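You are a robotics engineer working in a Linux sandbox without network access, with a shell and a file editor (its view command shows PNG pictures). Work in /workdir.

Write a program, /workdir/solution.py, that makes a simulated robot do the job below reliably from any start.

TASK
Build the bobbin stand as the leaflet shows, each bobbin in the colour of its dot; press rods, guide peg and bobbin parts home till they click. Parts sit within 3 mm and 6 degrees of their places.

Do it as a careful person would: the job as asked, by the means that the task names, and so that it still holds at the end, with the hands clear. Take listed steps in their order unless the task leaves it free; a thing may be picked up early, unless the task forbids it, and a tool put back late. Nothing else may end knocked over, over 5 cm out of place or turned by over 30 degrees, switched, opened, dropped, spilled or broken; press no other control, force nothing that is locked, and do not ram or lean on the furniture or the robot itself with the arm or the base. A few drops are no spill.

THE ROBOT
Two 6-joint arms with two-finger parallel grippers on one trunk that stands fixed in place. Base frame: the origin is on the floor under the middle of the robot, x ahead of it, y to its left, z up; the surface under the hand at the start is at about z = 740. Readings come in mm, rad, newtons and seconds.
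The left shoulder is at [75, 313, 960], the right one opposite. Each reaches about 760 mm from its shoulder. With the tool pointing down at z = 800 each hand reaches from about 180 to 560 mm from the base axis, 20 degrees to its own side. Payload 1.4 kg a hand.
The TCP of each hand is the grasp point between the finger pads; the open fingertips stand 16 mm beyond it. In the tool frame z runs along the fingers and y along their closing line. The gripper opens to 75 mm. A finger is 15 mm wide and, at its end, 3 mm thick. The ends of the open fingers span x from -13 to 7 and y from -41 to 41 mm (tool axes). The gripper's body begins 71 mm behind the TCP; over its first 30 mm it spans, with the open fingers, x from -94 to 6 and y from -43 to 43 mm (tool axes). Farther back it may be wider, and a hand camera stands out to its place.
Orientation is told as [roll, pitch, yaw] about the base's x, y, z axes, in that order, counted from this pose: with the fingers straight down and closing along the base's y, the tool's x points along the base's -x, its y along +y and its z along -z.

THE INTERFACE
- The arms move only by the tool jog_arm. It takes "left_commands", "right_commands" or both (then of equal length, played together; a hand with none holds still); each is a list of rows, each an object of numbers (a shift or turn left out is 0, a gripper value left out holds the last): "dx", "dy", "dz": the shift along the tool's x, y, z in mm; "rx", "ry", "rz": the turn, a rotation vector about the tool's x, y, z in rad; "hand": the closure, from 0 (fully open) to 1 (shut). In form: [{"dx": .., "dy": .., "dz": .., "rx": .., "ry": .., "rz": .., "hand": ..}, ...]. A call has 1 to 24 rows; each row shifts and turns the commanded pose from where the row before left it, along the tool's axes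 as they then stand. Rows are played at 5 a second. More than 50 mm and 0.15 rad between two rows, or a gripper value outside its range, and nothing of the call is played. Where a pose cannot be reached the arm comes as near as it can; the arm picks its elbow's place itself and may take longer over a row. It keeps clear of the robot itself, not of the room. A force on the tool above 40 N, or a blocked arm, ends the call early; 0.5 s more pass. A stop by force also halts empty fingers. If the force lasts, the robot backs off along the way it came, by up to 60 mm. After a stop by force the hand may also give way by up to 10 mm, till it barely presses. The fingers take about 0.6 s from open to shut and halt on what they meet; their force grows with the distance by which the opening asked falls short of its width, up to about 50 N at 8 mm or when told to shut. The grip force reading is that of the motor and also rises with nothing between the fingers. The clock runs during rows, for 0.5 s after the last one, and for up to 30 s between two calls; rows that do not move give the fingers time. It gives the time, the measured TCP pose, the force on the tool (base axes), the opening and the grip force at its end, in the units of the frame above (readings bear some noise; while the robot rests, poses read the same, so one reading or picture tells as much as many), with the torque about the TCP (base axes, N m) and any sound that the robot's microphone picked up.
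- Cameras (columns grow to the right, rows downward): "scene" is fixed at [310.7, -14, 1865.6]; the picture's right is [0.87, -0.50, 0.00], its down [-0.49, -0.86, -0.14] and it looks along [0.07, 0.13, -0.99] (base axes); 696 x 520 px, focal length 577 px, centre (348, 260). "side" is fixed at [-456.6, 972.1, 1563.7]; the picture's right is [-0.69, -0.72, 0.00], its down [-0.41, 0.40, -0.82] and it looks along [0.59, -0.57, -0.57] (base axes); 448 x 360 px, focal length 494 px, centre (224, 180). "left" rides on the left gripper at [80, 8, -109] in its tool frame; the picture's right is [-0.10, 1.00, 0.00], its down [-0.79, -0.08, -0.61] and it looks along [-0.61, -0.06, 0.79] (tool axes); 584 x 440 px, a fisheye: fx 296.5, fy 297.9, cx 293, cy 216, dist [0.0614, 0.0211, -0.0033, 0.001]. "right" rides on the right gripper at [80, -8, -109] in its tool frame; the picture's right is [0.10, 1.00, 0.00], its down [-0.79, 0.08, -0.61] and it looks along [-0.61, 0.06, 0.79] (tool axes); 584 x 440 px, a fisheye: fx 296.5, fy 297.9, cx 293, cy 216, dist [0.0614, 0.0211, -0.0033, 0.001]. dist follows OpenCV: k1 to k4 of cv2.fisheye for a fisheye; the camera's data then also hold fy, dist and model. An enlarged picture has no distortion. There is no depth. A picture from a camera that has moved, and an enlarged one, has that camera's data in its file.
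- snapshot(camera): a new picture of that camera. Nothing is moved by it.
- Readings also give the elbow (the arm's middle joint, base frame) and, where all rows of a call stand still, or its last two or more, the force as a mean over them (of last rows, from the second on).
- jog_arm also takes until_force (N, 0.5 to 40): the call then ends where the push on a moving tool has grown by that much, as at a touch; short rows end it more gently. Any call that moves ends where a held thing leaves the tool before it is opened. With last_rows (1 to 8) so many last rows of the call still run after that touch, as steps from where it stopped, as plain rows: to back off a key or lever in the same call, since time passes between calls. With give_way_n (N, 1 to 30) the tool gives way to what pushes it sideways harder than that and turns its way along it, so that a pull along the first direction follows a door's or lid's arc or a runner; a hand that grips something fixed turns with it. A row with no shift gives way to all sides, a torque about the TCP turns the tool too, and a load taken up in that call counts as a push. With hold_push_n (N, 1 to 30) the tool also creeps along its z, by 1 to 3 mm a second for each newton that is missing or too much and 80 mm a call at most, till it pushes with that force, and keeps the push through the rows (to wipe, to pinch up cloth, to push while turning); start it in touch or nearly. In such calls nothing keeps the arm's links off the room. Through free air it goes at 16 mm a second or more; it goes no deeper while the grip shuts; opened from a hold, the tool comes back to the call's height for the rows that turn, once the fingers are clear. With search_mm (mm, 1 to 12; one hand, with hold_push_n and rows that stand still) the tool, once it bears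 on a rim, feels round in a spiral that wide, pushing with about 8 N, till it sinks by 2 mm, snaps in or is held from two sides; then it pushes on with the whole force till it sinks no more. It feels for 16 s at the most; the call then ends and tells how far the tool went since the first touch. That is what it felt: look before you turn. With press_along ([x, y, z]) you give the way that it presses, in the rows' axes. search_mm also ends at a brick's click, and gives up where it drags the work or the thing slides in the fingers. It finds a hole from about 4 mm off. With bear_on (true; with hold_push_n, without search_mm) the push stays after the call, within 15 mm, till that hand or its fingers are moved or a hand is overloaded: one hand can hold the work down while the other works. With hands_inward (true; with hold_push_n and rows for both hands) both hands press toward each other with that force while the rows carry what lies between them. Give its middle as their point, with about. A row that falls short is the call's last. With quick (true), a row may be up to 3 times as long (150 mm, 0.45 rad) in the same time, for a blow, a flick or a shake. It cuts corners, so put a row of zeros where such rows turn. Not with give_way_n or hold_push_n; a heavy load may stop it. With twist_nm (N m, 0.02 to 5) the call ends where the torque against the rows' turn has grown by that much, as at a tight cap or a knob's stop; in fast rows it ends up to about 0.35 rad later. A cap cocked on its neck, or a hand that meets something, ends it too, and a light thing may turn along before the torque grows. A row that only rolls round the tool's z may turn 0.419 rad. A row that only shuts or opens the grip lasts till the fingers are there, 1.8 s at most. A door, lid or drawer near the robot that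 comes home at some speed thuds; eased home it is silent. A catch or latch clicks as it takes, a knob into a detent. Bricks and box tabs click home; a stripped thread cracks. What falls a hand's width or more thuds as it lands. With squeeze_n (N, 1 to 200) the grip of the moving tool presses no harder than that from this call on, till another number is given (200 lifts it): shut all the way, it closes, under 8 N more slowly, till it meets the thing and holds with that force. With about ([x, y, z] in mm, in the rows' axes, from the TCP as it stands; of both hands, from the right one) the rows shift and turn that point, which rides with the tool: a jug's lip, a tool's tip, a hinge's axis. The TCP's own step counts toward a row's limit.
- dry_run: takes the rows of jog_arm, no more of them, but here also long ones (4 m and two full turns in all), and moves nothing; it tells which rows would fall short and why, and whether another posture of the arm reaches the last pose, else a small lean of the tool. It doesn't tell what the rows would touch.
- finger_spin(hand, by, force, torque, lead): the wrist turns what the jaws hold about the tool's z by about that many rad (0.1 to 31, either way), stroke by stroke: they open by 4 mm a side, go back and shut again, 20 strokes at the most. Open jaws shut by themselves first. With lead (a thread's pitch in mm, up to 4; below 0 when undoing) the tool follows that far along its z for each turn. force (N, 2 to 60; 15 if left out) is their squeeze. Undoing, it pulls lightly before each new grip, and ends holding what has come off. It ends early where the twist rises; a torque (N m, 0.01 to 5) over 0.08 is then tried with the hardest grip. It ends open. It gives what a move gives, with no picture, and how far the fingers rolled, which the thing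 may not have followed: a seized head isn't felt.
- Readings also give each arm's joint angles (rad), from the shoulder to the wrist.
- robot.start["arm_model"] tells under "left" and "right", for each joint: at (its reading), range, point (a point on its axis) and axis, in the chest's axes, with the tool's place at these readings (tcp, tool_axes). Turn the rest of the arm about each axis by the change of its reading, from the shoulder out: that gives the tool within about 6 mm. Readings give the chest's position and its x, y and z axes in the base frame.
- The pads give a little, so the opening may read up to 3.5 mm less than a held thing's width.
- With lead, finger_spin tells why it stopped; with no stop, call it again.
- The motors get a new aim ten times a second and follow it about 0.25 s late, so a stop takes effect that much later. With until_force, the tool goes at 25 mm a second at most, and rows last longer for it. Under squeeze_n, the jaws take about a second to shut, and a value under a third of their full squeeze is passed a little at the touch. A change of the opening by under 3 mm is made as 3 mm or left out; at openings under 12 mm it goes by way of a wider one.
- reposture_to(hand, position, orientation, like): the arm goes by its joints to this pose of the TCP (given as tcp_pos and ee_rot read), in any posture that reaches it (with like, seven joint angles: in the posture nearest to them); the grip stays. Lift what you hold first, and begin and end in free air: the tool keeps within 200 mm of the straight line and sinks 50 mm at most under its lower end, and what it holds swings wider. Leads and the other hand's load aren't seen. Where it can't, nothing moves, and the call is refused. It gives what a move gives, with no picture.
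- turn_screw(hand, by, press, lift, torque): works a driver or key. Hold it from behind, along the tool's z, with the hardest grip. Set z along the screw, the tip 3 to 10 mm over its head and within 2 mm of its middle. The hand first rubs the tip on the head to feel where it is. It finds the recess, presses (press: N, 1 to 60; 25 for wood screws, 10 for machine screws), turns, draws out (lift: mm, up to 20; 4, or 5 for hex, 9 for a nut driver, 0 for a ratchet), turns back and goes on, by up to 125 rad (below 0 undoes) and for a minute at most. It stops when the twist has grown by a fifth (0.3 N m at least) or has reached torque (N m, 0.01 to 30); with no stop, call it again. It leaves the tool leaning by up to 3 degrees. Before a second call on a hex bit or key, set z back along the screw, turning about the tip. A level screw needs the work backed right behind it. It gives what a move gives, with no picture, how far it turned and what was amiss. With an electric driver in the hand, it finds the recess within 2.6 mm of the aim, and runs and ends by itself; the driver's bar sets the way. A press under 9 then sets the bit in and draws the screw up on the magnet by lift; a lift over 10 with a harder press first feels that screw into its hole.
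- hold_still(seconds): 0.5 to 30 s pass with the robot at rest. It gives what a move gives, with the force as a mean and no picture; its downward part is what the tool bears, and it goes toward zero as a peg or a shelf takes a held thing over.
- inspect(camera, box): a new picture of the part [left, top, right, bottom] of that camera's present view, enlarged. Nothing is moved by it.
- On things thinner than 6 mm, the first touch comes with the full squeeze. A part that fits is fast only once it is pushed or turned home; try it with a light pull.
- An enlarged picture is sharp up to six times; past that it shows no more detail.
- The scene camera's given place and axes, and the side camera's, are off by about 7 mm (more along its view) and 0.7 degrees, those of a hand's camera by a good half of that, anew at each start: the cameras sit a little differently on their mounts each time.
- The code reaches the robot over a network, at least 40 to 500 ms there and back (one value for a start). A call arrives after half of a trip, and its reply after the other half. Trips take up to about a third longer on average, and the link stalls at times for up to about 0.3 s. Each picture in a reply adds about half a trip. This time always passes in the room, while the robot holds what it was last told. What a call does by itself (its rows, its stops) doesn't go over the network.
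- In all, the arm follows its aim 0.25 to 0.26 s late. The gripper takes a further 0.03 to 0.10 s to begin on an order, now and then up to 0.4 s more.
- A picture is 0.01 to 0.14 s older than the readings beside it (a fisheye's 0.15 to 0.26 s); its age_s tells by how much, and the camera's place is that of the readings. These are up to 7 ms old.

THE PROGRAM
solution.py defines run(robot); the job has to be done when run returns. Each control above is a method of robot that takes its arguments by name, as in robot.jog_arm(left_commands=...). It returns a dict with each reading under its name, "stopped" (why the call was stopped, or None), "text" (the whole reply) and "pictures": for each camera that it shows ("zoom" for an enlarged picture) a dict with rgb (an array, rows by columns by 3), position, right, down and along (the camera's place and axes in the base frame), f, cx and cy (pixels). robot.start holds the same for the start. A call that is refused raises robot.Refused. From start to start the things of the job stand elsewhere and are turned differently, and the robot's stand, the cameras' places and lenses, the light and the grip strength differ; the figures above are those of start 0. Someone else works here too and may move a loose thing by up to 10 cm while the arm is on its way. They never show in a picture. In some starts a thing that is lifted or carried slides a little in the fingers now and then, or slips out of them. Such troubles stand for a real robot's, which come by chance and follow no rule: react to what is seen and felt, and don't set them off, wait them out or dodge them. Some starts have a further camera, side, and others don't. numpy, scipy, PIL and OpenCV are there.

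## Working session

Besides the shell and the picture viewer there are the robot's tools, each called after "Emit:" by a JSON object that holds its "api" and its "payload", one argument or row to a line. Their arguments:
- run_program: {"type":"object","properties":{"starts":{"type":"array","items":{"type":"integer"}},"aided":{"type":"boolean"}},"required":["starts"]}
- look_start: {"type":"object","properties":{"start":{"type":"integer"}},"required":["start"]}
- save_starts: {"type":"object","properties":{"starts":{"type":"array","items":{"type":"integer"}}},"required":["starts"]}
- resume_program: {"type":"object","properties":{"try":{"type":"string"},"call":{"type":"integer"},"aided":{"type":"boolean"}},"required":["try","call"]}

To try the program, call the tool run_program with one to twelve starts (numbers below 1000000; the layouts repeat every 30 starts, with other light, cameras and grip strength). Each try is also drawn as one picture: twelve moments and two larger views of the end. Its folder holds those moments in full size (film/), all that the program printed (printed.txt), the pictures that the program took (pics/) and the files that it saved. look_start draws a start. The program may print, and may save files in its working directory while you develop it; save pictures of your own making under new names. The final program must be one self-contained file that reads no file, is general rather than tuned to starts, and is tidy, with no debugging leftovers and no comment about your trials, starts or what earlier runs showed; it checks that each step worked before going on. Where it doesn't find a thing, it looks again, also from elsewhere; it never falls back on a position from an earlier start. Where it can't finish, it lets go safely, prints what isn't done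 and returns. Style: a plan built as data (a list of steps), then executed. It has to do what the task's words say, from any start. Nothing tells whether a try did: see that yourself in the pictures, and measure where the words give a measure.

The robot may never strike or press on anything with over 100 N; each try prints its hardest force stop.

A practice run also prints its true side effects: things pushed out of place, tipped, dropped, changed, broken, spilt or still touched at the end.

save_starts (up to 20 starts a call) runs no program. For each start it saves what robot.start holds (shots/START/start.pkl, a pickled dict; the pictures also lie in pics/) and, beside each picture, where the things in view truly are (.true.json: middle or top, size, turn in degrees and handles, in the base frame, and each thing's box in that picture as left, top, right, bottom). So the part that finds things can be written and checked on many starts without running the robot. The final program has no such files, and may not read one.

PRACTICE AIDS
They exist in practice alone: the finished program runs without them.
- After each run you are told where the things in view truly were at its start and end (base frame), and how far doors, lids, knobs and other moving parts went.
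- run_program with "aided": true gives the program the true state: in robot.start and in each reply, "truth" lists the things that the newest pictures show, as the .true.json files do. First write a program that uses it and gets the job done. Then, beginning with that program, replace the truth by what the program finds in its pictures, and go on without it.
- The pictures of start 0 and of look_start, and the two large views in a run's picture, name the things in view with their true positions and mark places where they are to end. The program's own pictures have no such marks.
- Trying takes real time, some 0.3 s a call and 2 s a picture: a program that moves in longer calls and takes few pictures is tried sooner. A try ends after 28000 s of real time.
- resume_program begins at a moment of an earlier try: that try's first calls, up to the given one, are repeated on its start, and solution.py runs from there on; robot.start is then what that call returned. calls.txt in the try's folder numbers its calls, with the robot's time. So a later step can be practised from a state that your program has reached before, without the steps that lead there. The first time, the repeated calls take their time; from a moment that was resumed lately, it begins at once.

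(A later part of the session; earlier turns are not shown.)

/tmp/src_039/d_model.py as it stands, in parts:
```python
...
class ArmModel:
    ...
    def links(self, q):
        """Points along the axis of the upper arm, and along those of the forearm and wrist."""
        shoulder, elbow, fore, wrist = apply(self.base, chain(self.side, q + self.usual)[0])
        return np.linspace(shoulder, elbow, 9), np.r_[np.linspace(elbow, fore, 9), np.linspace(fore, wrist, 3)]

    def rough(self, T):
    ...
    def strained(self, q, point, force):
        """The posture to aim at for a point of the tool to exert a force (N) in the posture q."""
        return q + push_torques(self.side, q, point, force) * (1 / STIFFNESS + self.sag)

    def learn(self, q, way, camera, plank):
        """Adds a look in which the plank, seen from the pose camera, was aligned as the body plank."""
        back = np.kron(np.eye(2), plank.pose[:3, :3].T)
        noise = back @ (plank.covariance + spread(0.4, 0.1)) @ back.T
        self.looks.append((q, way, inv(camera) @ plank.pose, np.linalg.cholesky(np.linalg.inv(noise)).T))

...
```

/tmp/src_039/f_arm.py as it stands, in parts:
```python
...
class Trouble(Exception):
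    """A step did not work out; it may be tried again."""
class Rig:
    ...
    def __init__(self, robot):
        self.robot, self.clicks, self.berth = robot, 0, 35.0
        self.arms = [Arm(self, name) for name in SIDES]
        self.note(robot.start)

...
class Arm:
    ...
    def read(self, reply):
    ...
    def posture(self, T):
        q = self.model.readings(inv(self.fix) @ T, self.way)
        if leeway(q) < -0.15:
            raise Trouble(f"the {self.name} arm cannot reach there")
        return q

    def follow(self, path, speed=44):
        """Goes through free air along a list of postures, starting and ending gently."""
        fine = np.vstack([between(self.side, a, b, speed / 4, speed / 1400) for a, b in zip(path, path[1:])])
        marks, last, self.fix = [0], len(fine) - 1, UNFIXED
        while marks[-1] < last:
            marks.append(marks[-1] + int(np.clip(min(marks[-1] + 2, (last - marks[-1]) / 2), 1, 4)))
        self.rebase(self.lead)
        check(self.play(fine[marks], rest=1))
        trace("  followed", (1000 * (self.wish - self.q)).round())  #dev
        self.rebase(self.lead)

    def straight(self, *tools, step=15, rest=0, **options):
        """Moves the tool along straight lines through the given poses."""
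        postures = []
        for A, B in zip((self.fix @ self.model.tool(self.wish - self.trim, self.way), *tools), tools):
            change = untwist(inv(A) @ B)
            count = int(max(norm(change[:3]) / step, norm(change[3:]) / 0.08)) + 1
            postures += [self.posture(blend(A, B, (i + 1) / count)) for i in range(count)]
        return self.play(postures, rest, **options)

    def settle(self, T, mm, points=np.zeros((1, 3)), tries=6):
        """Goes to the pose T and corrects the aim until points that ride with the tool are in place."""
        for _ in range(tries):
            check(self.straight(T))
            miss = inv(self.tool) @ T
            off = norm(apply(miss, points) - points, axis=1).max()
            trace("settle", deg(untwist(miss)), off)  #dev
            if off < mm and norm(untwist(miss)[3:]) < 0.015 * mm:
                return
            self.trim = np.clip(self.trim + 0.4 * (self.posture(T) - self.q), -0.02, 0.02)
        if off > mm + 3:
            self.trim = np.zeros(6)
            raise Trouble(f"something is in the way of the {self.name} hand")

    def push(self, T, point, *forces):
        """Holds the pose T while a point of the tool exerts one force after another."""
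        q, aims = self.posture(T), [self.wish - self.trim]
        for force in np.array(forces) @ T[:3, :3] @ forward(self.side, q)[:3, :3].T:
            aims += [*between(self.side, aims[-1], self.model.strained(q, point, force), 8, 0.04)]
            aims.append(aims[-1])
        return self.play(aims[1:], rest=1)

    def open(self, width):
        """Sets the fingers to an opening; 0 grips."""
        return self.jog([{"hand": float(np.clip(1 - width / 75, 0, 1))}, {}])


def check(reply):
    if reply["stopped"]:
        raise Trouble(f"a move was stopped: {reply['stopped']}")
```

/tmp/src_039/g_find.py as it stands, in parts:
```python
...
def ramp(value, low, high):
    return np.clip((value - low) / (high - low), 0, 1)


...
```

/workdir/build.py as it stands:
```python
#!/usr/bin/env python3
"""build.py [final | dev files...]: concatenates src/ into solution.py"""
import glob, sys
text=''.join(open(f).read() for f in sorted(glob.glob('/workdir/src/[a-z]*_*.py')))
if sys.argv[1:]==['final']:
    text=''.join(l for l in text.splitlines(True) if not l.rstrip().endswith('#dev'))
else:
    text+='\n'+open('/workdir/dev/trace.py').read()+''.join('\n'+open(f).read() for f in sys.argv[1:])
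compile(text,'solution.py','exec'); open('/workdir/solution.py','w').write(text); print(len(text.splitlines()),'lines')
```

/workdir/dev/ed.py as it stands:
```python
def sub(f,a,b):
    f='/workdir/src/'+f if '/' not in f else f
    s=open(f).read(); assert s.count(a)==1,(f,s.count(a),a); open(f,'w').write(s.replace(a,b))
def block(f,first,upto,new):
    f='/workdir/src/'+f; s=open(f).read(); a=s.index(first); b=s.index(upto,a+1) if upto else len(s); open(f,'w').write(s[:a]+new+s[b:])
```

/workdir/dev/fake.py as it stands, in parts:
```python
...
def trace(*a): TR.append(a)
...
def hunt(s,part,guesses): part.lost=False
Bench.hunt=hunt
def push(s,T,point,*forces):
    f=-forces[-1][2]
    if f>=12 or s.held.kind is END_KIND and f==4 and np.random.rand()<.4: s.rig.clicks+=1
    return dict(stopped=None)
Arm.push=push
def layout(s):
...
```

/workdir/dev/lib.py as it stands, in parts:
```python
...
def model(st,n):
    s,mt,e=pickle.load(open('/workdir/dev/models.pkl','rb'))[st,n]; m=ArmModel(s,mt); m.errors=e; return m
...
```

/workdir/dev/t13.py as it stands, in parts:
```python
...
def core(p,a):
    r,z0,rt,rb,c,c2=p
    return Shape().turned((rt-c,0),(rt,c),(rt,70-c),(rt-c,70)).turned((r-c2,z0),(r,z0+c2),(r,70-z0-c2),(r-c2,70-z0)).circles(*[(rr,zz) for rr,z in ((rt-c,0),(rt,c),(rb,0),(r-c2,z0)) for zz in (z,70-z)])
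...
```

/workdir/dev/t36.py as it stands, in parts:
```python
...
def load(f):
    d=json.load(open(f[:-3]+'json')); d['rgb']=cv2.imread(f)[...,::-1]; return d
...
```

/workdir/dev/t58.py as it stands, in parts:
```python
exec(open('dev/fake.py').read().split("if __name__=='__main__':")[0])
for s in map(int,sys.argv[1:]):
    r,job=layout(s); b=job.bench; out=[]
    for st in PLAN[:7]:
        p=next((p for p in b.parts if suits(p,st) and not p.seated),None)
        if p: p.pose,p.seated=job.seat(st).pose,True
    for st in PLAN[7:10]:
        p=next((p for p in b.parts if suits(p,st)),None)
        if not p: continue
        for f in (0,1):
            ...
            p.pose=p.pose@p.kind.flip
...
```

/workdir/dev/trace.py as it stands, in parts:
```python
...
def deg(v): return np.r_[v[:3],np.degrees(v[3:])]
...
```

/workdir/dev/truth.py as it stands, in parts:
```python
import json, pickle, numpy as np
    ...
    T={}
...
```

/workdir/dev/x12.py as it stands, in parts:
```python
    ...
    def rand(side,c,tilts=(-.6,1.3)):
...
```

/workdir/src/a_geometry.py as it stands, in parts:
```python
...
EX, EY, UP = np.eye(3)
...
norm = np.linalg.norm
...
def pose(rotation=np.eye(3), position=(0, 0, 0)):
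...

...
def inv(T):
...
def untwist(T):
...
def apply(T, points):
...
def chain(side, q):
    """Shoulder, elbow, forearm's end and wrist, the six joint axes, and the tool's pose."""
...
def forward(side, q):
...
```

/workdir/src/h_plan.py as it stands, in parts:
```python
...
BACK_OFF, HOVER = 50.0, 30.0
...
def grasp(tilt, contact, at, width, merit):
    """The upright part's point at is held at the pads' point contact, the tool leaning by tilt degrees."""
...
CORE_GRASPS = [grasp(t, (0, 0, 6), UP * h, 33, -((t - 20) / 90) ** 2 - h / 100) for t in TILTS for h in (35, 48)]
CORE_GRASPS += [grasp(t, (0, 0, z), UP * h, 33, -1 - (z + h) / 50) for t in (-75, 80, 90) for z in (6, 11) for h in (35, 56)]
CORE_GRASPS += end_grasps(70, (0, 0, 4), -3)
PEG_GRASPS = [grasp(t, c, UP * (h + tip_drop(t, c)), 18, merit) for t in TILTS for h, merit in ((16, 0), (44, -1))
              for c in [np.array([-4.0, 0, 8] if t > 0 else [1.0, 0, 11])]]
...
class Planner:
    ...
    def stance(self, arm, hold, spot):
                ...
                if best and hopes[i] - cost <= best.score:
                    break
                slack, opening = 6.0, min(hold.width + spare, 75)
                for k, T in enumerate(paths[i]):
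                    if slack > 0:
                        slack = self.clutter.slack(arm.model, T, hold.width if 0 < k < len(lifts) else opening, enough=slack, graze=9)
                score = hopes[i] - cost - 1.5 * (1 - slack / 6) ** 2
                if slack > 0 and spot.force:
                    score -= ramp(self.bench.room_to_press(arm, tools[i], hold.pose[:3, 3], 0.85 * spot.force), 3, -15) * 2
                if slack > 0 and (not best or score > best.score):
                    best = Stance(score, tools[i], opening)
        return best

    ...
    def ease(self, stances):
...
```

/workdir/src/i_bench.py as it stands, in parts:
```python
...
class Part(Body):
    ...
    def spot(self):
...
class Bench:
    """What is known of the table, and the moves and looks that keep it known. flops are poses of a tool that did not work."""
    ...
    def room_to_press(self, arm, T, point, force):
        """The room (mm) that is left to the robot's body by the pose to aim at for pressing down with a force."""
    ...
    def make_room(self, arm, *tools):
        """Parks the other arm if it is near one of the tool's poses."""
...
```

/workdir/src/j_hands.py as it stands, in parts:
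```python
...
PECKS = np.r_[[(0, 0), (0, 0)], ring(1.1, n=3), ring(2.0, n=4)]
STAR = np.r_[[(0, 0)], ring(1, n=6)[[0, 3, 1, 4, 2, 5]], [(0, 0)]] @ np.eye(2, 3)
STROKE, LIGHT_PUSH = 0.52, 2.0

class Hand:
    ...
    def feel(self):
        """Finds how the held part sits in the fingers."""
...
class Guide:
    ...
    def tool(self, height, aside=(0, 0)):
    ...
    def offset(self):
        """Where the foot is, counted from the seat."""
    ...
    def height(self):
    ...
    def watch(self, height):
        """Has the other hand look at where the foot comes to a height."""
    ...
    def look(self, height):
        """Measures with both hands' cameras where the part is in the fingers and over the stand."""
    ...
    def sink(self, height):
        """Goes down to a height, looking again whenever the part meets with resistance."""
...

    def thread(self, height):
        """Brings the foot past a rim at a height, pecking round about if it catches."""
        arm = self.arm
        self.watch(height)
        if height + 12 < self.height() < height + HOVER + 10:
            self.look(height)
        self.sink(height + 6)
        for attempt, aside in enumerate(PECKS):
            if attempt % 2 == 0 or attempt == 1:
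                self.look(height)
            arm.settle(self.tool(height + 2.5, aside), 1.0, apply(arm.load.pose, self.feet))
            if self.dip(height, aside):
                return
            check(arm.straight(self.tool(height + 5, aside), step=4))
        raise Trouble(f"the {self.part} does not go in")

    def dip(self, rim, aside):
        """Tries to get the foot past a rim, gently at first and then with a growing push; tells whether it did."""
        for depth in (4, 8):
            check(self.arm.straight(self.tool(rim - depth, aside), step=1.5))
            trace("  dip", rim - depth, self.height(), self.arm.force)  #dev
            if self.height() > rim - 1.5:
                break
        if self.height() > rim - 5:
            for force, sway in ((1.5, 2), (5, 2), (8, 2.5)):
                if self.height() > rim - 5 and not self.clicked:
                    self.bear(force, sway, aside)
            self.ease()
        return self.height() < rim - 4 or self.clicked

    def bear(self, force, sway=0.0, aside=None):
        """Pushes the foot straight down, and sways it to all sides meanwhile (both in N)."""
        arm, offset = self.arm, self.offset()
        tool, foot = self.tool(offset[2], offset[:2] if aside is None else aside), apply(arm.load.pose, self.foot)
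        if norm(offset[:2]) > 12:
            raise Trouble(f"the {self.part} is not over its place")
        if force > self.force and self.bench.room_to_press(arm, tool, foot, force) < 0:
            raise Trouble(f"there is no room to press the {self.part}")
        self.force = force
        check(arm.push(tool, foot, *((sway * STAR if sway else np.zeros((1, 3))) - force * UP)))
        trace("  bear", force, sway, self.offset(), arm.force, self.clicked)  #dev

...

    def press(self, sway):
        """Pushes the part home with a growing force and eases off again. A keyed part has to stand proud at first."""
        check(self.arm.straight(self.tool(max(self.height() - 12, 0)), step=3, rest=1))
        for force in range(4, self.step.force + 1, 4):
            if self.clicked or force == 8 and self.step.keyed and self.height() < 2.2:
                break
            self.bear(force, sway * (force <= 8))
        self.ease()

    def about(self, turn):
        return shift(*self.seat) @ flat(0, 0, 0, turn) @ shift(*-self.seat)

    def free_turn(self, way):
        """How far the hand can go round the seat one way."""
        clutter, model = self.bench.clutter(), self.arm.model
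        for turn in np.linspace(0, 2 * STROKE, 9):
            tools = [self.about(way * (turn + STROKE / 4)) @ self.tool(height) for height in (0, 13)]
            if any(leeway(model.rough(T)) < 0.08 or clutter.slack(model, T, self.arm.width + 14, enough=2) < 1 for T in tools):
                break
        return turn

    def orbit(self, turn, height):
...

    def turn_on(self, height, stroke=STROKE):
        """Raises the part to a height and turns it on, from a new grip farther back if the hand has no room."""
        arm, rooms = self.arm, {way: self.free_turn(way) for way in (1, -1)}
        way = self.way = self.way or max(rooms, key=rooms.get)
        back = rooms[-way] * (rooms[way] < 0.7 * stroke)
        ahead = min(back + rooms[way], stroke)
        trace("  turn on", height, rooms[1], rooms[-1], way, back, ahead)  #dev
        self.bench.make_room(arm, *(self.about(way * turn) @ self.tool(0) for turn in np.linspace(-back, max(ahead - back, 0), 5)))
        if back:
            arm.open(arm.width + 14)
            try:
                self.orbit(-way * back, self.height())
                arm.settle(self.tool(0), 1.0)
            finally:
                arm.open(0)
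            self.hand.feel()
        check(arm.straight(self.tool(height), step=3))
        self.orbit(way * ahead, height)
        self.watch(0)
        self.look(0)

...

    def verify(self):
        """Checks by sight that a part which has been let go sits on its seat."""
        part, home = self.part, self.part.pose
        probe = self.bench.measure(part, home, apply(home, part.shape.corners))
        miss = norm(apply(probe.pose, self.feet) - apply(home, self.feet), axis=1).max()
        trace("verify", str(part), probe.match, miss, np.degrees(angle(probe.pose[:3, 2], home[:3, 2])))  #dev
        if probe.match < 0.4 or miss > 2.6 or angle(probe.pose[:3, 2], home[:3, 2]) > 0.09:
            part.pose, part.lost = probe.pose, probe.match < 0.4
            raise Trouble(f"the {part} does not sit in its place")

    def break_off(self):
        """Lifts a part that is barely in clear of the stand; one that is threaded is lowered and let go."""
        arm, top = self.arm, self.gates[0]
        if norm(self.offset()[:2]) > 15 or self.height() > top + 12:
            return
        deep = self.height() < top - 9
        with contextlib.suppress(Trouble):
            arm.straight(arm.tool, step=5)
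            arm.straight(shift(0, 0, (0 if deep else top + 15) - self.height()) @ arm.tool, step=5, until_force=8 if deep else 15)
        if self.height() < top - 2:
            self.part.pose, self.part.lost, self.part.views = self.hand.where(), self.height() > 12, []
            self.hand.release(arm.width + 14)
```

```bash
cd /workdir; cat > /tmp/e.py <<'E'
exec(open('dev/ed.py').read())
sub('d_model.py','''        """Points along the axis of the upper arm, and along those of the forearm and wrist."""
        shoulder, elbow, fore, wrist = apply(self.base, chain(self.side, q + self.usual)[0])
        return np.linspace(shoulder, elbow, 9), np.r_[np.linspace(elbow, fore, 9), np.linspace(fore, wrist, 3)]
''','''        """Points along the axis of the upper arm, and along those of the forearm, the wrist and its motor."""
        points, axes, _ = chain(self.side, q + self.usual)
        shoulder, elbow, fore, wrist, motor = apply(self.base, np.r_[points, [points[3] + 66 * self.side * axes[4]]])
        lower = np.r_[np.linspace(elbow, fore, 9), np.linspace(fore, wrist, 3)[1:], np.linspace(fore, motor, 4)[1:]]
        return np.linspace(shoulder, elbow, 9), lower
''')
sub('f_arm.py','def follow(self, path, speed=44)','def follow(self, path, speed=40)')
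sub('f_arm.py','robot, 0, 35.0','robot, 0, 25.0')
block('f_arm.py','    def settle(','    def push(','''    def settle(self, T, mm, points=np.zeros((1, 3)), tries=6):
        """Goes to the pose T and corrects the aim until points that ride with the tool are in place.

        Corrections that did not help, as when the tool touches something, are taken back.
        """
        trials = []
        for _ in range(tries):
            check(self.straight(T))
            miss = inv(self.tool) @ T
            off = norm(apply(miss, points) - points, axis=1).max()
            trace("settle", deg(untwist(miss)), off)  #dev
            if off < mm and norm(untwist(miss)[3:]) < 0.015 * mm:
                return
            trials.append((off, self.trim))
            self.trim = np.clip(self.trim + 0.4 * (self.posture(T) - self.q), -0.02, 0.02)
        if off > 0.8 * trials[0][0]:
            self.trim = trials[0][1]
        if off > mm + 3:
            raise Trouble(f"something is in the way of the {self.name} hand")

''')
sub('f_arm.py','''        postures = []
        for A, B in zip((self.fix @ self.model.tool(self.wish - self.trim, self.way), *tools), tools):''','''        postures = []
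        for A, B in zip((self.fix @ self.model.tool(self.wish - self.trim, self.way), *tools), tools):''')
sub('j_hands.py','STROKE, LIGHT_PUSH = 0.52, 2.0','STROKE, TURNING_HEIGHT, LIGHT_PUSH = 0.52, 5.0, 2.0')
block('j_hands.py','    def thread(','    def bear(','''    def thread(self, height):
        """Brings the foot past a rim at a height, pecking round about if it catches."""
        arm = self.arm
        self.watch(height)
        if height + 12 < self.height() < height + HOVER + 10:
            self.look(height)
        self.sink(height + 6)
        for attempt, aside in enumerate(PECKS):
            if attempt % 2 == 0 or attempt == 1:
                self.look(height)
            arm.settle(self.tool(height + 2.5, aside), 1.0 if height == self.gates[0] else 1.8, apply(arm.load.pose, self.feet))
            if self.dip(height, aside):
                return
            check(arm.straight(self.tool(height + 5, self.offset()[:2]), self.tool(height + 5, aside), step=4))
        raise Trouble(f"the {self.part} does not go in")

    def astray(self):
        return norm(self.offset()[:2]) > 7.5

    def dip(self, rim, aside):
        """Tries to get the foot past a rim, gently at first and then with a growing push; tells whether it did."""
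        for depth in (4, 8):
            check(self.arm.straight(self.tool(rim - depth, aside), step=1.5))
            trace("  dip", rim - depth, self.height(), self.arm.force)  #dev
            if self.height() > rim - 1.5:
                break
        if self.height() > rim - 5:
            for force, sway in ((1.5, 2), (5, 2), (8, 2.5)):
                if self.height() > rim - 5 and not self.clicked and not self.astray():
                    self.bear(force, sway, aside)
            self.ease()
        return self.height() < rim - 4 and not self.astray() or self.clicked

''')
sub('j_hands.py','''        if norm(offset[:2]) > 12:
            raise Trouble(f"the {self.part} is not over its place")
''','''        if force > self.force and norm(offset[:2]) > 12:
            raise Trouble(f"the {self.part} is not over its place")
''')
block('j_hands.py','    def press(','    def about(','''    def press(self, sway, probing):
        """Pushes the part home with a growing force and eases off again; when probing, only if it stands proud at first."""
        check(self.arm.straight(self.tool(max(self.height() - 12, 0)), step=3, rest=1))
        for force in range(4, self.step.force + 1, 4):
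            if self.clicked or force == 8 and probing and self.height() < 2.2:
                break
            self.bear(force, sway * (force <= 8))
        self.ease()

''')
sub('j_hands.py','for height in (0, 13)]','for height in (0, TURNING_HEIGHT)]')
block('j_hands.py','    def turn_on(','    def verify(','''    def turn_on(self):
        """Raises the part a little and turns it on, from a new grip farther back if the hand has no room."""
        arm, rooms = self.arm, {way: self.free_turn(way) for way in (1, -1)}
        way = self.way = self.way or max(rooms, key=rooms.get)
        back = min(rooms[-way], STROKE) * (rooms[way] < 0.45 * STROKE)
        ahead = min(back + rooms[way], STROKE)
        trace("  turn on", rooms[1], rooms[-1], way, back, ahead)  #dev
        self.bench.make_room(arm, *(self.about(way * turn) @ self.tool(0) for turn in np.linspace(-back, max(ahead - back, 0), 5)))
        if back:
            arm.open(arm.width + 14)
            try:
                self.orbit(-way * back, self.height())
                arm.settle(self.tool(0), 1.5)
            finally:
                arm.open(0)
            self.hand.feel()
        check(arm.straight(self.tool(TURNING_HEIGHT), step=3))
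        self.orbit(way * ahead, TURNING_HEIGHT)
        self.watch(0)
        self.look(0)

    def lead(self):
        """Threads the part and presses it home. A keyed part that sinks in without a click is turned till its key takes."""
        jams, turns, proud = 0, 0, False
        for attempt in itertools.count():
            for gate in self.gates:
                if self.height() > gate - 2.5:
                    self.thread(gate)
            if self.height() > 20:
                self.watch(0)
                self.sink(12)
                self.look(0)
            self.press(sway=1.5 * proud * jams, probing=self.step.keyed and not proud)
            if self.clicked:
                return
            self.look(0)
            proud = self.height() > 1.5
            jams += proud
            if jams == 3:
                break
            if proud:
                continue
            if self.step.keyed and turns < 6:
                turns += 1
                self.turn_on()
            elif attempt or not self.step.clicks:
                return
        if self.height() > 2:
            raise Trouble(f"the {self.part} does not go home")

''')
sub('j_hands.py','deep = self.height() < top - 9','deep = self.height() < top - 9 and not self.astray()')
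sub('h_plan.py','''for t in (-75, 80, 90) for z in (6, 11) for h in (35, 56)]
''','''for t in (-75, 80, 90) for z in (6, 11) for h in (35, 56)]
CORE_GRASPS += [grasp(t, (0, 0, 8), UP * h, 33, -2.5) for t in (-150, -125, -100, 110, 135, 160) for h in (22, 35)]
''')
sub('h_plan.py','''                    score -= ramp(self.bench.room_to_press(arm, tools[i], hold.pose[:3, 3], 0.85 * spot.force), 3, -15) * 2
''','''                    score -= ramp(self.bench.room_to_press(arm, tools[i], hold.pose[:3, 3], 0.85 * spot.force), 3, -15) * 2
                    score -= ramp(arm.model.give(postures[i, 0], hold.pose[:3, 3], 0.7 * spot.force), 210, 290) * 1.5
''')
sub('d_model.py','''    def learn(''','''    def give(self, q, point, force):
        """How far (mm) the aim has to lie beyond the tool to press down with a force; too far, and the robot stops."""
        return norm((forward(self.side, self.strained(q, point, -force * UP)) - forward(self.side, q))[:3, 3])

    def learn(''')
sub('/workdir/dev/fake.py','Bench.hunt=hunt\n','''Bench.hunt=hunt
def orient(s,core):
    core.oriented=True
    if abs(core.pose[2,2])<.5 and np.random.rand()<.5: core.pose=core.pose@core.kind.flip
Bench.orient=orient
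''')
E
python /tmp/e.py; grep -n "def ramp" -A3 src/*.py; (python dev/t58.py 0 5 8 > /tmp/o1 2>&1 &  python dev/t58.py 10 13 18 > /tmp/o2 2>&1; wait); cat /tmp/o1 /tmp/o2
```

```text
src/g_find.py:10:def ramp(value, low, high):
src/g_find.py-11-    return np.clip((value - low) / (high - low), 0, 1)
src/g_find.py-12-
src/g_find.py-13-
0 o -1.8(-28,62) 4s | o R-5.4(-10,-10) 11s | t -2.1(-20,70) 2s | t -1.0(-28,62) 3s | p -1.2(-20,70) 3s | p R-4.0(-10,-10) 8s
5 o -0.8(-20,70) 1s | o R-3.2(15,15) 8s | t^ -0.4(45,45) 2s | tv R-4.3(-45,45) 5s | p -1.0(-20,70) 2s | p R-3.9(15,15) 6s
8 o -1.5(-28,62) 2s | o -3.9(30,-60) 1s | t -0.8(-20,70) 2s | t -4.1(-20,70) 1s | p^ -0.5(25,25) 4s | pv R-3.8(-45,45) 5s
10 o -1.0(-20,70) 2s | o R-3.1(15,15) 14s | t^ -0.7(55,55) 3s | tv R-5.2(-45,45) 8s | p -0.9(-20,70) 2s | p -2.6(-20,70) 1s
13 o R-4.3(20,10) 6s | o -3.6(-10,80) 1s | t R-5.6(-10,-10) 7s | t -2.7(-28,62) 2s | p R-2.9(0,0) 8s | p -2.0(40,-50) 1s
18 o R-5.4(0,-10) 9s | o -5.5(-20,70) 9s | t R-6.6(-10,-10) 11s | t R-7.8(0,0) 11s | p -2.1(39,-50) 1s | p R-4.5(19,20) 11s
```

```bash
cd /workdir; (python dev/fake.py 1 9 > /tmp/o1 2>&1 &  python dev/fake.py 13 18 > /tmp/o2 2>&1; wait); cat /tmp/o1 /tmp/o2 | cut -c1-600
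```

```text
1 cpu 111 t 648 jogs 335 todo 0 watch 29 [-0.8 -0.4  0.2] []
9 cpu 90 t 663 jogs 343 todo 0 watch 28 [-1.  -0.5  0.5] []
13 cpu 119 t 694 jogs 363 todo 0 watch 25 [-0.2  0.2  0.6] []
18 cpu 154 t 666 jogs 349 todo 0 watch 36 [-1.4 -0.6  0.1] ['Trying again: there is no room to press the orange core.', 'Trying again: the left arm cannot reach there.']
```

```bash
cd /workdir; ./build.py dev/xt.py; rm -rf /tmp/src_040; cp -r src /tmp/src_040; python -c "import ast;ast.parse(open('solution.py').read())"; wc -l solution.py
```

```text
2336 lines
2336 solution.py
```

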